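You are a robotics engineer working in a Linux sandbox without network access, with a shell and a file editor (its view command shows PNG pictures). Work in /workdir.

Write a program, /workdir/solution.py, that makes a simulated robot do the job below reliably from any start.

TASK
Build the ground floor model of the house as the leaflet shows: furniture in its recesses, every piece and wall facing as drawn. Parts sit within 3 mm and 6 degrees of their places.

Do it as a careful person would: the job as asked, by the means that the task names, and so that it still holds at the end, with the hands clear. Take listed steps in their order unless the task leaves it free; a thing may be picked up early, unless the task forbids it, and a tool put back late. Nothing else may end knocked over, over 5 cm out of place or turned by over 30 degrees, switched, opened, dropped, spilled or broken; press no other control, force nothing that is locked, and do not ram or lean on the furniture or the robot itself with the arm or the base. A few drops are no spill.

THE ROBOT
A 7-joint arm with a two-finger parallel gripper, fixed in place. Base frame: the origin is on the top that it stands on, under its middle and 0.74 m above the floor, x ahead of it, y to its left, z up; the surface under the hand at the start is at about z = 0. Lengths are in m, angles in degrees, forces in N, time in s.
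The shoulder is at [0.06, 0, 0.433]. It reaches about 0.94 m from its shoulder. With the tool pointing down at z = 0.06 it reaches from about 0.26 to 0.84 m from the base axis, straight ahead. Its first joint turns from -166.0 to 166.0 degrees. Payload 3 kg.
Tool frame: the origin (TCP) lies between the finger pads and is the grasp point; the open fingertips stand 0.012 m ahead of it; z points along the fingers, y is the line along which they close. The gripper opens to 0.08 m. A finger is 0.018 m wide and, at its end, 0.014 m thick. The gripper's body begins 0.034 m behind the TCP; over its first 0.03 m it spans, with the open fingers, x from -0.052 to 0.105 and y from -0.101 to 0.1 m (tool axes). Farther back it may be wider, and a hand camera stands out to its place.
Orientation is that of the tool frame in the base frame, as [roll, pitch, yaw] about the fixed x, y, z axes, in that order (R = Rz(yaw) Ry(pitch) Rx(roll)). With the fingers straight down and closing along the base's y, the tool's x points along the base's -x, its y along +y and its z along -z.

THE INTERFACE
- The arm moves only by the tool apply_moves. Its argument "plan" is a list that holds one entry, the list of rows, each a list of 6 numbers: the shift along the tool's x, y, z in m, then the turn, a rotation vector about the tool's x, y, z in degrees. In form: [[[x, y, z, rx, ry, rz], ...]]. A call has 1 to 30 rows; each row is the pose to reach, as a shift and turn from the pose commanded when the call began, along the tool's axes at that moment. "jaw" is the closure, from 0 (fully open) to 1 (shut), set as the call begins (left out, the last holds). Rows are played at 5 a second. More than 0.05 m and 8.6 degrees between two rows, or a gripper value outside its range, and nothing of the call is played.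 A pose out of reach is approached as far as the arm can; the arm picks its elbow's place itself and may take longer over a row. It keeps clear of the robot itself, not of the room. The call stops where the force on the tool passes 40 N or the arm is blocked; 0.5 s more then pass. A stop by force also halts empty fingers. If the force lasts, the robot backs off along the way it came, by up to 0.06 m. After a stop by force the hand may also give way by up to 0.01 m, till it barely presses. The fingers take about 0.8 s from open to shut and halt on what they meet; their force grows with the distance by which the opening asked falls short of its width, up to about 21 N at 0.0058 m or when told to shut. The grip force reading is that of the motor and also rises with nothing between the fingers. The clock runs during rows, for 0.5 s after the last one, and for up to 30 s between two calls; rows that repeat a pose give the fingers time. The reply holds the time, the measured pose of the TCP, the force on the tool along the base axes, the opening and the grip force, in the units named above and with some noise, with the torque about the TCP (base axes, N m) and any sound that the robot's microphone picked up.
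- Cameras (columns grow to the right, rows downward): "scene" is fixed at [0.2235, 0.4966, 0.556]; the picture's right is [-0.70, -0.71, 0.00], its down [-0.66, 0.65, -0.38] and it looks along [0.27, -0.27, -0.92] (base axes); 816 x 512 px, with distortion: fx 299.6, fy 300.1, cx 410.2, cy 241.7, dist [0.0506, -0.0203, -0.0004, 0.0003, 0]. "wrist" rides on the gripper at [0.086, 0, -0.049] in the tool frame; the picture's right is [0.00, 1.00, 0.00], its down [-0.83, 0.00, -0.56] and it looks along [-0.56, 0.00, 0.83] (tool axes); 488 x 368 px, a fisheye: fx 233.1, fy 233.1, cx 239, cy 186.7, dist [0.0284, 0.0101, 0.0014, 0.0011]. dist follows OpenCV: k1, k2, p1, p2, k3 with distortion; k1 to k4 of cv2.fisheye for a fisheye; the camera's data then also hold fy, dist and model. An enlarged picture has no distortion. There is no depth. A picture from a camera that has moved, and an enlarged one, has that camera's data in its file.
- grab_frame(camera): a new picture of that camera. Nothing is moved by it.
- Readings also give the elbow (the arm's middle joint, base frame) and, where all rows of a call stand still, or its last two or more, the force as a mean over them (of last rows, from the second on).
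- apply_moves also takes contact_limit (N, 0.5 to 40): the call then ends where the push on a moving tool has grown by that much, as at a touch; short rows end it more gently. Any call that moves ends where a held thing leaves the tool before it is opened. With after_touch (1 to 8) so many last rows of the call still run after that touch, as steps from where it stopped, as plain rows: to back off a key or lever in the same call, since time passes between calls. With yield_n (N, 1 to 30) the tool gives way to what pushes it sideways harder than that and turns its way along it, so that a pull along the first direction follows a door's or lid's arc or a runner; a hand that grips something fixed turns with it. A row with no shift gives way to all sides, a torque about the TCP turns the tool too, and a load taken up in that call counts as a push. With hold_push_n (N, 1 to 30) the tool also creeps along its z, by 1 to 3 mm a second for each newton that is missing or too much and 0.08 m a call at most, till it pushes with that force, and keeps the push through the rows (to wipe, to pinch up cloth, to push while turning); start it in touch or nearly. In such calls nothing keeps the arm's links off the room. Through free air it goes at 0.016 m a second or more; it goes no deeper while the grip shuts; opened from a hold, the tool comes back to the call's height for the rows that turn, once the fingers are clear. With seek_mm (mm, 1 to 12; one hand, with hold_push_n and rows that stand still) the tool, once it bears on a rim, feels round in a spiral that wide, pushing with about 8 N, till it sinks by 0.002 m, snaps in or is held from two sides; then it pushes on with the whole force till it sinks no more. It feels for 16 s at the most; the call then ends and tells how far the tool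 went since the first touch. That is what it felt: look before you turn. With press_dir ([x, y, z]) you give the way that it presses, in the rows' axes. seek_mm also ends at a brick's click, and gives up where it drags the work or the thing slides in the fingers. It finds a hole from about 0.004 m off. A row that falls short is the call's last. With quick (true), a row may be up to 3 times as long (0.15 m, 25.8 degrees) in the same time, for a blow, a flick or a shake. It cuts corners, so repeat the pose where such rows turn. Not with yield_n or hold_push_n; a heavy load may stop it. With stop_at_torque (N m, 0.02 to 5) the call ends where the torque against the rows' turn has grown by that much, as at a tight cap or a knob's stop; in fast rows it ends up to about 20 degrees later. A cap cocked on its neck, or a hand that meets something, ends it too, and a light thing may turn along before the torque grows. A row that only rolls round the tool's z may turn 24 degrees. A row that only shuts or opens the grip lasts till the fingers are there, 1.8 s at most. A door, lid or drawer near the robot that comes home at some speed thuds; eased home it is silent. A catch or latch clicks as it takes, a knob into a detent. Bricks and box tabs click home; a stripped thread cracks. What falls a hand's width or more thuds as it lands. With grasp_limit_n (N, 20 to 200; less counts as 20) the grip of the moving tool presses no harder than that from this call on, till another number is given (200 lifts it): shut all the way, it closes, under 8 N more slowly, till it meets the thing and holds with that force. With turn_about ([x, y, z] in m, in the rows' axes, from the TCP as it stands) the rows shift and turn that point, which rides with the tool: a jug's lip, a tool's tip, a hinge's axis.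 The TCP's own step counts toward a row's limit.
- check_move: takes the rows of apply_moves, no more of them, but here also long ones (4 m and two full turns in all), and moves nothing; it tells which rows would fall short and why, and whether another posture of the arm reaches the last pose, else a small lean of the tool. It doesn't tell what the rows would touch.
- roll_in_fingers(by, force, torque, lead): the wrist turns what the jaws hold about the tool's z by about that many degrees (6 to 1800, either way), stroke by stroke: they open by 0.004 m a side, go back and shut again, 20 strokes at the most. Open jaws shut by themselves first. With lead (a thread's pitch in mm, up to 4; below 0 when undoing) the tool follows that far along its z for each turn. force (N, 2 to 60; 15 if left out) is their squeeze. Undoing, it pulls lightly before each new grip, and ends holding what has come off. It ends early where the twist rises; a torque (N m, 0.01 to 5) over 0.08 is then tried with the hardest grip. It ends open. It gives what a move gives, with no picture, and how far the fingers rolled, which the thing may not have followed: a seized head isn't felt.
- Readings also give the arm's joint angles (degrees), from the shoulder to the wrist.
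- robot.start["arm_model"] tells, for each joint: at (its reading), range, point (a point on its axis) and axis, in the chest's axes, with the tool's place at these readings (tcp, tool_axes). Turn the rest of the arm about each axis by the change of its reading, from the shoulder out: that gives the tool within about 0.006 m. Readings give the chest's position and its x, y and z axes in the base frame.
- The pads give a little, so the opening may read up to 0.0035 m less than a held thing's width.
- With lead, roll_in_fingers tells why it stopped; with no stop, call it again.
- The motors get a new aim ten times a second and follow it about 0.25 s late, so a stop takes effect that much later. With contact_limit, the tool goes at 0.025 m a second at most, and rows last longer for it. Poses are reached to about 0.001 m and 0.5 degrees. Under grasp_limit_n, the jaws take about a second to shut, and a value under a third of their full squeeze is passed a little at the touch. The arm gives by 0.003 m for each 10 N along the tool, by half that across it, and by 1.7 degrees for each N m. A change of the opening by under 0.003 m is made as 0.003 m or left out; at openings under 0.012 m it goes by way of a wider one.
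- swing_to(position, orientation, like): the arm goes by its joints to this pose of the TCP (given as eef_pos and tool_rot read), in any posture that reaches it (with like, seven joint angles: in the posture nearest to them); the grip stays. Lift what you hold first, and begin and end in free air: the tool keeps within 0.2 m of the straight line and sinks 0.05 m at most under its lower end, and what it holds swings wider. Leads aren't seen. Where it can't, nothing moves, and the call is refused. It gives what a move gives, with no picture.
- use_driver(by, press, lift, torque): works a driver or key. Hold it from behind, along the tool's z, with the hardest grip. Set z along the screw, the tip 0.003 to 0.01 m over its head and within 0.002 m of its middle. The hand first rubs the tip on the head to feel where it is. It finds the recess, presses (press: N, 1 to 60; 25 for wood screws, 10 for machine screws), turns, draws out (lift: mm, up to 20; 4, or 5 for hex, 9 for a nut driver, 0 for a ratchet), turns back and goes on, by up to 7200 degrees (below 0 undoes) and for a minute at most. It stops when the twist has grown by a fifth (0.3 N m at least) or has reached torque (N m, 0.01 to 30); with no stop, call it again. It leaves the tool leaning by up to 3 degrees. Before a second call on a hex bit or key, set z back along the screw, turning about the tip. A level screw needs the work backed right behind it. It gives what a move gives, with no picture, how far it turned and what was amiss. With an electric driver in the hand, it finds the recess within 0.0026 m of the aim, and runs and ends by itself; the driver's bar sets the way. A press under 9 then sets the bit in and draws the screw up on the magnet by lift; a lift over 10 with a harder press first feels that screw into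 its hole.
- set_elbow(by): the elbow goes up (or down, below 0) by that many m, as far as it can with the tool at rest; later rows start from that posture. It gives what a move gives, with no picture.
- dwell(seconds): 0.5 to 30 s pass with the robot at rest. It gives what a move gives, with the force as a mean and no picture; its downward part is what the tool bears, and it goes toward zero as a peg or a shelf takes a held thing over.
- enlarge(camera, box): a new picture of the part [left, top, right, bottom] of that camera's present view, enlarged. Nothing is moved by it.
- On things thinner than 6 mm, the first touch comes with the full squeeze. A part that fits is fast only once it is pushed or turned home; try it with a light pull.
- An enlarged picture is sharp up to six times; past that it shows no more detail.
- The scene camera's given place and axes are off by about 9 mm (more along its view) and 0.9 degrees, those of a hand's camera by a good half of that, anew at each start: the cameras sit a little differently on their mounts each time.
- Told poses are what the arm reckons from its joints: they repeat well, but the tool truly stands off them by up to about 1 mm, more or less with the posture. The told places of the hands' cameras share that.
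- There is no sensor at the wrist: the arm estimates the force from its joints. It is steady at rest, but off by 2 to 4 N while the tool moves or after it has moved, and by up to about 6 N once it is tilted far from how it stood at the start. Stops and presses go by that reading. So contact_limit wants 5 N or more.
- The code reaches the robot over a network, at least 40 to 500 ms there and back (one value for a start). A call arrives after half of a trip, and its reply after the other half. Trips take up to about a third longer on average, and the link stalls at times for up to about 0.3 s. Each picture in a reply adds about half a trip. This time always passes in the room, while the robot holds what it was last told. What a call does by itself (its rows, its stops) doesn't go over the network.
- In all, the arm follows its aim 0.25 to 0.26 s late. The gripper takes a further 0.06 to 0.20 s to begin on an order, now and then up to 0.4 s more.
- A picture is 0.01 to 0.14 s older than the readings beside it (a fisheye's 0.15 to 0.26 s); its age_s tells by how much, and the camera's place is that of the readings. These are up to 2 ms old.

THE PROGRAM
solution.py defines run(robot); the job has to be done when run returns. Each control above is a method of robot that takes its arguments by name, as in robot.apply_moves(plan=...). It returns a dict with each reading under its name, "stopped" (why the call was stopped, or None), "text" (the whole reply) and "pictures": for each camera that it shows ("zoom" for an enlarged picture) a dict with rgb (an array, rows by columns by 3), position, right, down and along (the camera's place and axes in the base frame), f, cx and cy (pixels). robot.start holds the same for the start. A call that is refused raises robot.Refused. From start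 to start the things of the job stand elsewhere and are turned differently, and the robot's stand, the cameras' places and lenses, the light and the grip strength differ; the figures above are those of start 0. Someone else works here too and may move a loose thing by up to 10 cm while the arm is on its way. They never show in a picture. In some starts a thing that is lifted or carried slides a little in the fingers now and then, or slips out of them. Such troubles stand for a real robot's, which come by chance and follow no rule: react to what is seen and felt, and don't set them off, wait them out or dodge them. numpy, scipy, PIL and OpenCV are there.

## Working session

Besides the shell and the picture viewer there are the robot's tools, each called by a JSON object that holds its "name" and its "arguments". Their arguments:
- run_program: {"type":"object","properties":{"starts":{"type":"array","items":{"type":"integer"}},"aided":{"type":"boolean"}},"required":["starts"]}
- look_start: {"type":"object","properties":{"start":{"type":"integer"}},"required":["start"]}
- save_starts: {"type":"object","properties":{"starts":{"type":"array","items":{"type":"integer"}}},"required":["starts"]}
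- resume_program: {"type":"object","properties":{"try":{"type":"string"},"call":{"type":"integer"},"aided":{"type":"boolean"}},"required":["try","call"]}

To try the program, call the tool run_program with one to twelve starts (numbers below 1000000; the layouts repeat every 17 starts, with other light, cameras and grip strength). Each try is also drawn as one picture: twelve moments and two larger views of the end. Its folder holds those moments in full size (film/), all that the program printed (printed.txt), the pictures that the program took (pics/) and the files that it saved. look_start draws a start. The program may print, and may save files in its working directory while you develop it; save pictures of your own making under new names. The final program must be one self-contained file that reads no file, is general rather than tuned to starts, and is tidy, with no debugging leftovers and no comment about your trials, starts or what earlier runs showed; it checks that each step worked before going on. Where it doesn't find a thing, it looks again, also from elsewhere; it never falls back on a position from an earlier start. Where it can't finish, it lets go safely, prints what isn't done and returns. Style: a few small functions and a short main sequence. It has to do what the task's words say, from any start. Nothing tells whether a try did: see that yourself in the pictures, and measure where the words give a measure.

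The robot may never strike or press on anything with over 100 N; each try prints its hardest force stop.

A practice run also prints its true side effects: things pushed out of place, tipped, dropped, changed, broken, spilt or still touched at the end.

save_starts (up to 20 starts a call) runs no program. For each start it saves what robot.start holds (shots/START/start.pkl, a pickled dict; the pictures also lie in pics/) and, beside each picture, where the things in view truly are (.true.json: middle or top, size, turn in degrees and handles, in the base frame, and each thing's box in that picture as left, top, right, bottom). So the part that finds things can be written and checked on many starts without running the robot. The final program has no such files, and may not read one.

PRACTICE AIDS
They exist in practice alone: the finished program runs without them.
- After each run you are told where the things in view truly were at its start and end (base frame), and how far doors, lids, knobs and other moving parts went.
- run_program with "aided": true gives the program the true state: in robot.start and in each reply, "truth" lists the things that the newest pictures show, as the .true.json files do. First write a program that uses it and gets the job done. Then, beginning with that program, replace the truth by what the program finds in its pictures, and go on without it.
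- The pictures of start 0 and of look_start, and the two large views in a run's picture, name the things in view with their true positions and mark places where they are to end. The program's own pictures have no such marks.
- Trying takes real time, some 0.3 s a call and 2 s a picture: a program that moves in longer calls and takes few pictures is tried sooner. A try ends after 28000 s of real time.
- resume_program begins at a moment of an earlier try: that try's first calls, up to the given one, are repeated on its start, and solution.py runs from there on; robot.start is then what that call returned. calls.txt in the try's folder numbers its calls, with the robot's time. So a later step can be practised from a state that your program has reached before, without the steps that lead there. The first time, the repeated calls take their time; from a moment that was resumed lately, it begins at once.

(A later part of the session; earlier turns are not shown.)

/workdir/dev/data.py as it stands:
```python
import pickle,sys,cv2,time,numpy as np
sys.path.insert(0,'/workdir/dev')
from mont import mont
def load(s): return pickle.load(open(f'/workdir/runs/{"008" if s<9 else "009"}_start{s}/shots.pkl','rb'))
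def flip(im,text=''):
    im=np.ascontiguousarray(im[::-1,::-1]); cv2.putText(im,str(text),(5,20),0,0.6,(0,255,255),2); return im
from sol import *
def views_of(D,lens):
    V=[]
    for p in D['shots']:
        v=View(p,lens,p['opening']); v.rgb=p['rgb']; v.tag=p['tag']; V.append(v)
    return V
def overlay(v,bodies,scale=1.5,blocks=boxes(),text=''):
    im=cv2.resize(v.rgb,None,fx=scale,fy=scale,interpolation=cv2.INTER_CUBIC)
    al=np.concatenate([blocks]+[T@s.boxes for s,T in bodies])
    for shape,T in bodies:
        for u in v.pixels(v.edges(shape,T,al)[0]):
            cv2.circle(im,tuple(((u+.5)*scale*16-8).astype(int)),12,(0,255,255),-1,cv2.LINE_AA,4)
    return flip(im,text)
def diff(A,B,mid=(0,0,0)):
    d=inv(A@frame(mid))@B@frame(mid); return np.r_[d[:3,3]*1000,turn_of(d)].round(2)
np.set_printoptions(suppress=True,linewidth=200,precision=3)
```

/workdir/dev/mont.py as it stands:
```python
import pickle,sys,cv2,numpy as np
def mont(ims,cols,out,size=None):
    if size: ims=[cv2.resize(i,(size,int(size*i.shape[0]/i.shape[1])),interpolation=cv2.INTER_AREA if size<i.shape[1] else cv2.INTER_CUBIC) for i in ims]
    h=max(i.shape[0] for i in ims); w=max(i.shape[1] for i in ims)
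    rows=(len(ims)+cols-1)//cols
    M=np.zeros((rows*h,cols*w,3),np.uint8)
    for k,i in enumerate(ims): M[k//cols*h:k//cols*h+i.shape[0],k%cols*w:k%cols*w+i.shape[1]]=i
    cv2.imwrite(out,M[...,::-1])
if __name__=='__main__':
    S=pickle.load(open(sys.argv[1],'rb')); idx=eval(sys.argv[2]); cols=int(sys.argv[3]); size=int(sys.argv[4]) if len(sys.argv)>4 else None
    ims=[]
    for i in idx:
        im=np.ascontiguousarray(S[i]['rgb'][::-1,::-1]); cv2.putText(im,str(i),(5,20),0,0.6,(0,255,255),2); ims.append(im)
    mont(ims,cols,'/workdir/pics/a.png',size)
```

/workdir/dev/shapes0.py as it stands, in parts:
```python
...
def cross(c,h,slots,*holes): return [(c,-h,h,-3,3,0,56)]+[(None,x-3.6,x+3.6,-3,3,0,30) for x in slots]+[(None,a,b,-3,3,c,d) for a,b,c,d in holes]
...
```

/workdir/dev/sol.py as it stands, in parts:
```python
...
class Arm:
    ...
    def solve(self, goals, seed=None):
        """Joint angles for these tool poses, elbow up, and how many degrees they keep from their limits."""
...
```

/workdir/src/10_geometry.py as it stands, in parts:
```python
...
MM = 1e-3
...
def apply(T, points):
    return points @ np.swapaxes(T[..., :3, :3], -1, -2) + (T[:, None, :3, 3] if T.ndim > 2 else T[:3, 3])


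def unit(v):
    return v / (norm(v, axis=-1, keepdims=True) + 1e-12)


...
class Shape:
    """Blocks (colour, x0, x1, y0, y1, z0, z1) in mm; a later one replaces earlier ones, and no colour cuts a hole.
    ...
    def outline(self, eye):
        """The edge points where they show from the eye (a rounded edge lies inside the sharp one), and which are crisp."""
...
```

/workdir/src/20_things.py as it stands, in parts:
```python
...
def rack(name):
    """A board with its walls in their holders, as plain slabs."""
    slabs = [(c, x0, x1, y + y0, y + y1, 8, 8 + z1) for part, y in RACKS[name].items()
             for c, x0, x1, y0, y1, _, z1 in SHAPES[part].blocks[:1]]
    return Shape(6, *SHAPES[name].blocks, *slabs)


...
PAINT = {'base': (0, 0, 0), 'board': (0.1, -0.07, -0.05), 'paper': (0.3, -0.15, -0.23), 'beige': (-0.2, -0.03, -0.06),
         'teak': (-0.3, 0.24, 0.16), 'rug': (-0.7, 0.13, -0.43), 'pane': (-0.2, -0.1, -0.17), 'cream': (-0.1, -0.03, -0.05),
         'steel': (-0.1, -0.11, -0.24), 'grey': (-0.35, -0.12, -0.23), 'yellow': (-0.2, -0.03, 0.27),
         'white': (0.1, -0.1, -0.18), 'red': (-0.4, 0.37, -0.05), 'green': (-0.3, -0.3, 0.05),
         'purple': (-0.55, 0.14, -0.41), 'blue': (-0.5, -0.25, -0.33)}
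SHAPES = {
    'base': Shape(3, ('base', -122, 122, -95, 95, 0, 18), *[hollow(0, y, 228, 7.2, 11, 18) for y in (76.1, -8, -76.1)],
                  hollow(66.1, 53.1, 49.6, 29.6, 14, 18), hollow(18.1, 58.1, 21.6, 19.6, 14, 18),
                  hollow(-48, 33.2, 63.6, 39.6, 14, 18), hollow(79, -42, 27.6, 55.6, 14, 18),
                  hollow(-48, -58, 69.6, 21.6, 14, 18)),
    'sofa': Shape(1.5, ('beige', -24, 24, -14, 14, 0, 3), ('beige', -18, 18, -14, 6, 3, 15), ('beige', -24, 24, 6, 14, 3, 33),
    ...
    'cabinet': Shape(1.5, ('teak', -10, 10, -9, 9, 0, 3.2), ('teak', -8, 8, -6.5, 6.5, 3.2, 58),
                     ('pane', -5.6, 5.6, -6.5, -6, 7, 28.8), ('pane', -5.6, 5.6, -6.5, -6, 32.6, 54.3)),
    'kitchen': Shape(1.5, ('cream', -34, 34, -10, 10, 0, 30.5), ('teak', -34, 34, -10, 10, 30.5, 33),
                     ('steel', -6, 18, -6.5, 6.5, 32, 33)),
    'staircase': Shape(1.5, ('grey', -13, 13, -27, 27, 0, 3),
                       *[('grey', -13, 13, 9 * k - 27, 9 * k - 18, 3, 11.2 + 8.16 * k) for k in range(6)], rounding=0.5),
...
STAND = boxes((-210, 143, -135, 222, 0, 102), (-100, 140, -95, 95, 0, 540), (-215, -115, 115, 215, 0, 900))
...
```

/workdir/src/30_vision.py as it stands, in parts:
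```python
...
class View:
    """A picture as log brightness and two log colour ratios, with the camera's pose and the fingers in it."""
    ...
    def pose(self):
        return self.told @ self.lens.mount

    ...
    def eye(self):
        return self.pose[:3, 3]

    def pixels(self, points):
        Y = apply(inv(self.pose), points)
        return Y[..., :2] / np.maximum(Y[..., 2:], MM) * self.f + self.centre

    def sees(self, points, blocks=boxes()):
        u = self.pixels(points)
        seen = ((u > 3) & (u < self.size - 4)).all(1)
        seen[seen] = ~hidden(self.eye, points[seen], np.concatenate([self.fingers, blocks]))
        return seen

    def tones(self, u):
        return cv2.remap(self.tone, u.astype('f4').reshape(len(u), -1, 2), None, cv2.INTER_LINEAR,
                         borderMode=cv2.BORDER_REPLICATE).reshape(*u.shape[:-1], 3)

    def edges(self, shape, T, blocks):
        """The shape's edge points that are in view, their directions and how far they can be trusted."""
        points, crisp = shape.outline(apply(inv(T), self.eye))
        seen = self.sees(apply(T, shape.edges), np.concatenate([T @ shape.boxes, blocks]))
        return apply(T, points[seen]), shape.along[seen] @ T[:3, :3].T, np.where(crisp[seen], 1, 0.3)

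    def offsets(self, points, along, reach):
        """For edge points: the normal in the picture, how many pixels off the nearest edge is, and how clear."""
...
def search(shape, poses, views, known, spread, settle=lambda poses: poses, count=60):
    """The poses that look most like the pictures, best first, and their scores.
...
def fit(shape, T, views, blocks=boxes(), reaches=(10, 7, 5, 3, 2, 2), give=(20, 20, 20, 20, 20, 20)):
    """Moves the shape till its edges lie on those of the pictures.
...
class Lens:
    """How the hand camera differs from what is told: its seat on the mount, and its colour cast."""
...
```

View /workdir/pics/a.png

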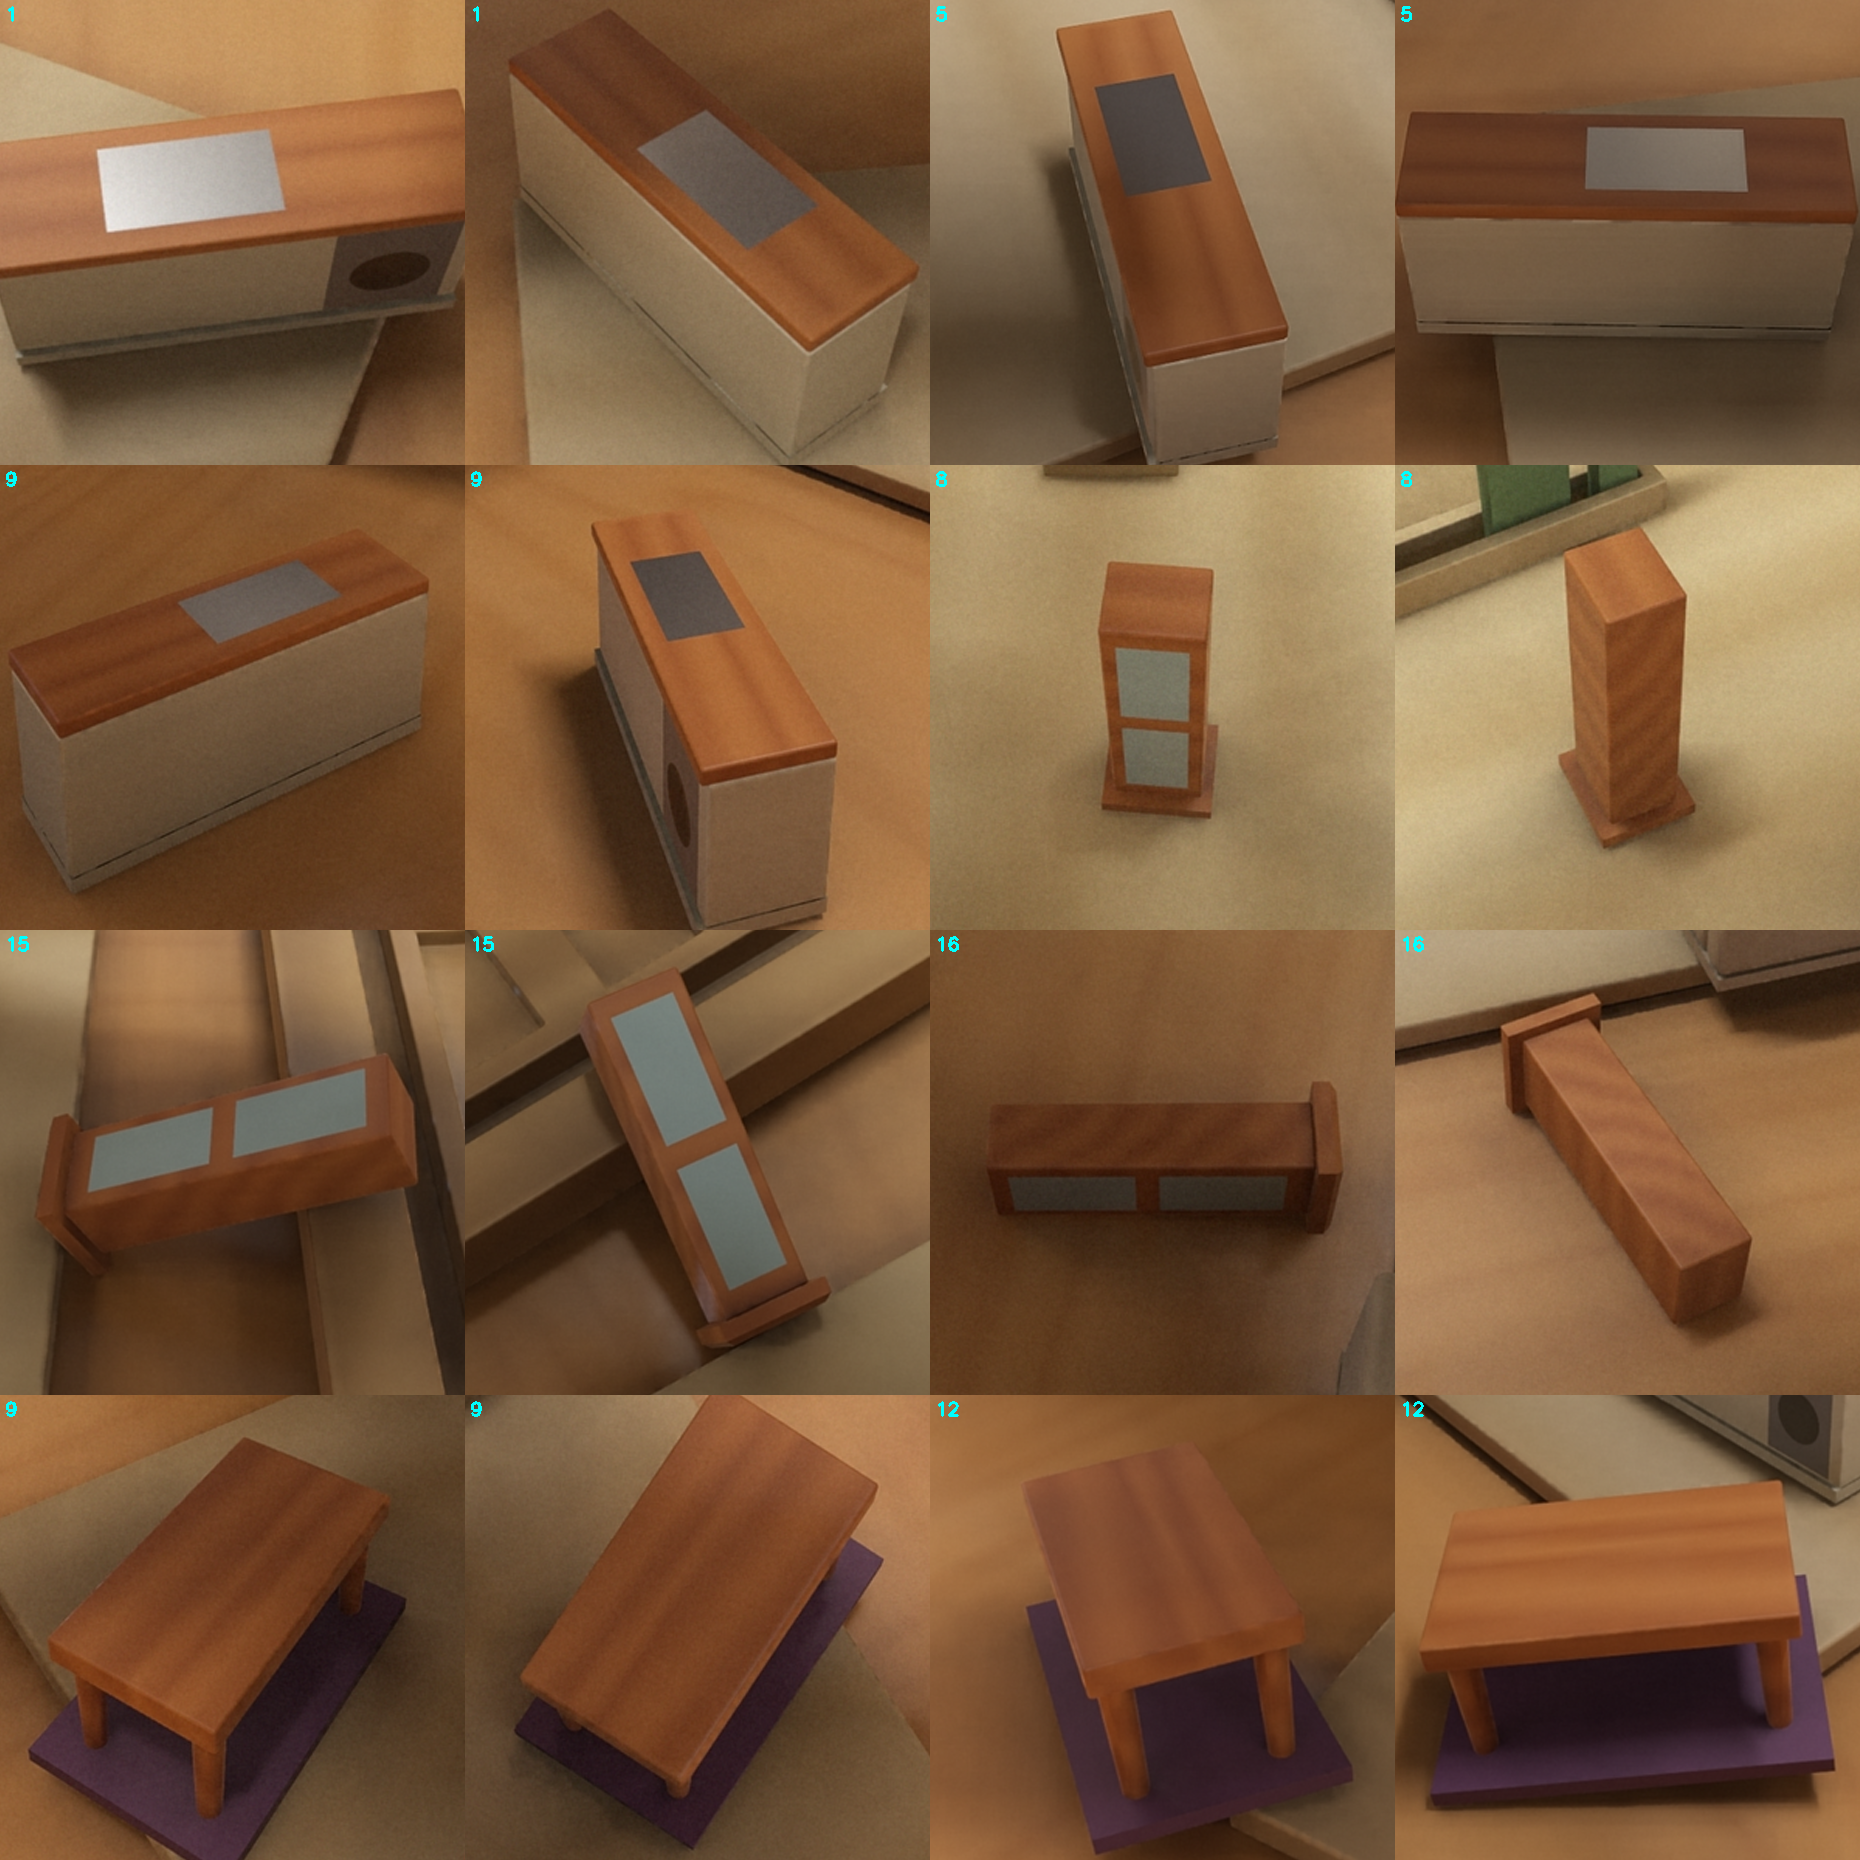

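```bash
cd /workdir; python3 - <<'E'
p='/workdir/src/20_things.py'; s=open(p).read()
a=s.index("    'kitchen': Shape"); b=s.index("    'staircase': Shape")
s=s[:a]+'''    'kitchen': Shape(1.5, ('cream', -34, 34, -10, 10, 0, 3), ('cream', -34, 34, -10, 9, 3, 30), ('teak', -34, 34, -10, 10, 30, 33),
                     ('steel', -6, 18, -6.5, 6.5, 32.9, 33), ('steel', -33, -14, 8.9, 9, 3.5, 30)),
'''+s[b:]
s=s.replace("-6.5, -6, ","-6.5, -6.4, ")
open(p,'w').write(s)
E
./build; cat > dev/bundle.py <<'E'
from data import *
def bundle(S,cases,rounds=4,reach=3):
    "cases: [T, views, blocks]; fits every cut plane"
    rnd=abs(S.inward).max()/MM
    for it in range(rounds):
        cuts=[(a,c) for a in range(3) for c in np.unique(np.r_[S.low[:,a],S.high[:,a]])]
        K=len(cuts); H=np.zeros((K,K)); g=np.zeros(K); qs=[]
        on=np.array([abs(S.edges[:,a]-c)<1e-7 for a,c in cuts]).T; ax=np.array([a for a,c in cuts])
        for case in cases:
            T,q=fit(S,case[0],case[1],case[2],reaches=(5,3,2)); case[0]=T; qs.append(q)
            rows=[]
            for v in case[1]:
                pts,crisp=S.outline(apply(inv(T),v.eye)); seen=v.sees(apply(T,S.edges),np.concatenate([T@S.boxes,case[2]]))
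                if not seen.any(): continue
                X=apply(T,pts[seen]); n,off,w=v.offsets(X,S.along[seen]@T[:3,:3].T,reach+2*(it==0)); w=w*np.where(crisp[seen],1,.3)/(1+(off/1.2)**2)
                Y=apply(inv(v.pose),X); pull=np.c_[n,-(n*Y[:,:2]).sum(1)/Y[:,2]]*v.f/Y[:,2:]@v.pose[:3,:3].T@T[:3,:3]*MM
                rows.append(np.c_[pull,np.cross(pts[seen]-S.middle,pull)*30,on[seen]*pull[:,ax],off]*np.sqrt(w)[:,None])
            A=np.vstack(rows); M=A.T@A; M=M[6:,6:]-M[6:,:6]@np.linalg.solve(M[:6,:6]+1e-3*np.eye(6),M[:6,6:]); H+=M[:K,:K]; g+=M[:K,K]
        d=np.linalg.solve(H+30*np.eye(K),g)*1.3
        new={(a,round(c/MM,3)):c/MM+e for (a,c),e in zip(cuts,d)}
        for a in range(3):
            ks=sorted(k for k in new if k[0]==a)
            for k0,k1 in zip(ks,ks[1:]): new[k1]=max(new[k1],new[k0]+0.05)
        if it==0: first=[(a,c/MM) for a,c in cuts]
        S=Shape(S.step/MM,*[(b[0],*[round(new.get((i//2,round(x,3)),x),3) for i,x in enumerate(b[1:])]) for b in S.blocks],rounding=rnd)
        print('q %.3f'%np.mean(qs),end=' ')
    print()
    cuts=[(a,c/MM) for a in range(3) for c in np.unique(np.r_[S.low[:,a],S.high[:,a]])]
    for a in range(3): print('  ','xyz'[a],'  '.join('%.1f>%.2f'%(f[1],c[1]) for f,c in zip(first,cuts) if f[0]==a))
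    return S
E
cat > /tmp/t9.py <<'E'
import sys; sys.path.insert(0,'/workdir/dev')
from bundle import *
C={n:[] for n in sys.argv[1:]}
for s in range(17):
    if s in (13,): continue
    D=load(s); L=Lens(); Q=pickle.load(open(f'/tmp/F{s}.pkl','rb')); L.mount=Q['mount']; L.cast=Q['cast']; R=pickle.load(open(f'/tmp/R{s}.pkl','rb'))
    blocks=np.concatenate([STAND]+[T@(rack(n) if 0 else SHAPES[n]).boxes for n,T in D['P'].items() if n not in R])
    for n in C:
        if (s,n) in ((14,'sofa'),(2,'cabinet'),(14,'staircase')): continue
        C[n].append([R[n],[View(p,L,.08) for p in D['shots'] if p['tag']==n],blocks])
for n in C:
    print(n); S=bundle(SHAPES[n],C[n],5); col={}
    for T,V,b in C[n]:
        X=apply(T,S.faces); N=S.normals@T[:3,:3].T
        for v in V:
            ok=(N*unit(v.eye-X)).sum(1)>0.2; ok[ok]=v.sees(X[ok],np.concatenate([b,T@S.boxes]))
            t=v.tones(v.pixels(X[ok])[:,None])[:,0]-v.lens.cast
            for k in set(S.tints[ok]): col.setdefault(list(PAINT)[k],[]).append(t[S.tints[ok]==k])
    for k,a in col.items():
        a=np.vstack(a); b=np.c_[a[:,0],(a[:,1]+a[:,2])/2,(a[:,1]-a[:,2])/2]; print('   ',k,np.median(a,0).round(2),'spread l,warm,tint',((np.percentile(b,84,0)-np.percentile(b,16,0))/2).round(2))
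E
export OMP_NUM_THREADS=1; (python3 /tmp/t9.py sofa table cabinet > /tmp/o1 & python3 /tmp/t9.py kitchen staircase > /tmp/o2; wait); cat /tmp/o1 /tmp/o2
```

```text
sofa
q 0.566 q 0.599 q 0.616 q 0.624 q 0.626 
   x -24.0>-24.02  -18.0>-18.01  18.0>17.90  24.0>24.12
   y -14.0>-14.03  6.0>5.94  14.0>14.10
   z 0.0>0.13  3.0>3.09  15.0>15.82  24.0>23.98  33.0>31.99
    beige [-0.28 -0.03 -0.08] spread l,warm,tint [0.31 0.06 0.01]
table
q 0.618 q 0.677 q 0.696 q 0.699 q 0.699 
   x -31.0>-31.05  -28.0>-27.96  -25.2>-25.17  -21.8>-21.85  21.8>21.80  25.2>25.22  28.0>27.94  31.0>31.09
   y -19.0>-19.05  -15.0>-14.97  -12.8>-12.59  -9.4>-9.45  9.4>9.37  12.8>12.64  15.0>14.93  19.0>19.11
   z 0.0>0.84  3.5>3.67  25.5>24.96  30.0>29.52
    teak [-0.39  0.25  0.17] spread l,warm,tint [0.31 0.06 0.04]
    rug [-0.9   0.14 -0.5 ] spread l,warm,tint [0.38 0.05 0.05]
cabinet
q 0.669 q 0.727 q 0.743 q 0.748 q 0.750 
   x -10.0>-10.01  -8.0>-7.80  -5.6>-5.67  5.6>5.57  8.0>7.86  10.0>10.05
   y -9.0>-8.95  -6.5>-6.42  -6.4>-6.37  6.5>6.39  9.0>8.98
   z 0.0>0.25  3.2>3.43  7.0>7.32  28.8>28.93  32.6>32.57  54.3>54.00  58.0>57.40
    teak [-0.64  0.31  0.2 ] spread l,warm,tint [0.34 0.09 0.03]
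    pane [-0.23 -0.09 -0.16] spread l,warm,tint [0.27 0.07 0.02]
kitchen
q 0.624 q 0.674 q 0.688 q 0.697 q 0.706 
   x -34.0>-33.99  -33.0>-33.95  -14.0>-13.02  -6.0>-6.02  18.0>18.10  34.0>33.97
   y -10.0>-9.80  -6.5>-6.47  6.5>6.61  8.9>8.90  9.0>8.95  10.0>9.96
   z 0.0>0.47  3.0>3.32  3.5>3.78  30.0>30.07  32.9>32.90  33.0>32.95
    steel [-0.33 -0.09 -0.23] spread l,warm,tint [0.41 0.1  0.02]
    teak [-0.32  0.23  0.15] spread l,warm,tint [0.32 0.06 0.03]
    cream [-0.2  -0.04 -0.07] spread l,warm,tint [0.22 0.04 0.01]
staircase
q 0.646 q 0.665 q 0.669 q 0.670 q 0.670 
   x -13.0>-13.04  13.0>13.04
   y -27.0>-26.89  -18.0>-18.03  -9.0>-9.06  0.0>-0.05  9.0>8.96  18.0>17.97  27.0>27.11
   z 0.0>0.51  3.0>3.17  11.2>11.33  19.4>19.36  27.5>27.42  35.7>35.51  43.8>43.56  52.0>51.73
    grey [-0.44 -0.13 -0.27] spread l,warm,tint [0.3  0.07 0.01]
```

```bash
cd /workdir
python3 - <<'E'
import sys; sys.path.insert(0,'/workdir/dev')
from data import *
S=pickle.load(open('runs/005_start9/shots.pkl','rb'))
print(len(S),[ (i,s.get('tag')) for i,s in enumerate(S)][-16:])
mont([flip(s['rgb'],i) for i,s in list(enumerate(S))[-12:]],4,'pics/a.png')
E
```

```text
31 [(15, 'model staircase'), (16, 'model staircase'), (17, 'model table'), (18, 'model table'), (19, 'kitchen wall'), (20, 'kitchen wall'), (21, 'kitchen wall'), (22, 'kitchen wall'), (23, 'kitchen wall'), (24, 'kitchen wall'), (25, 'front door wall'), (26, 'front door wall'), (27, 'front door wall'), (28, 'front door wall'), (29, 'front door wall'), (30, 'front door wall')]
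```

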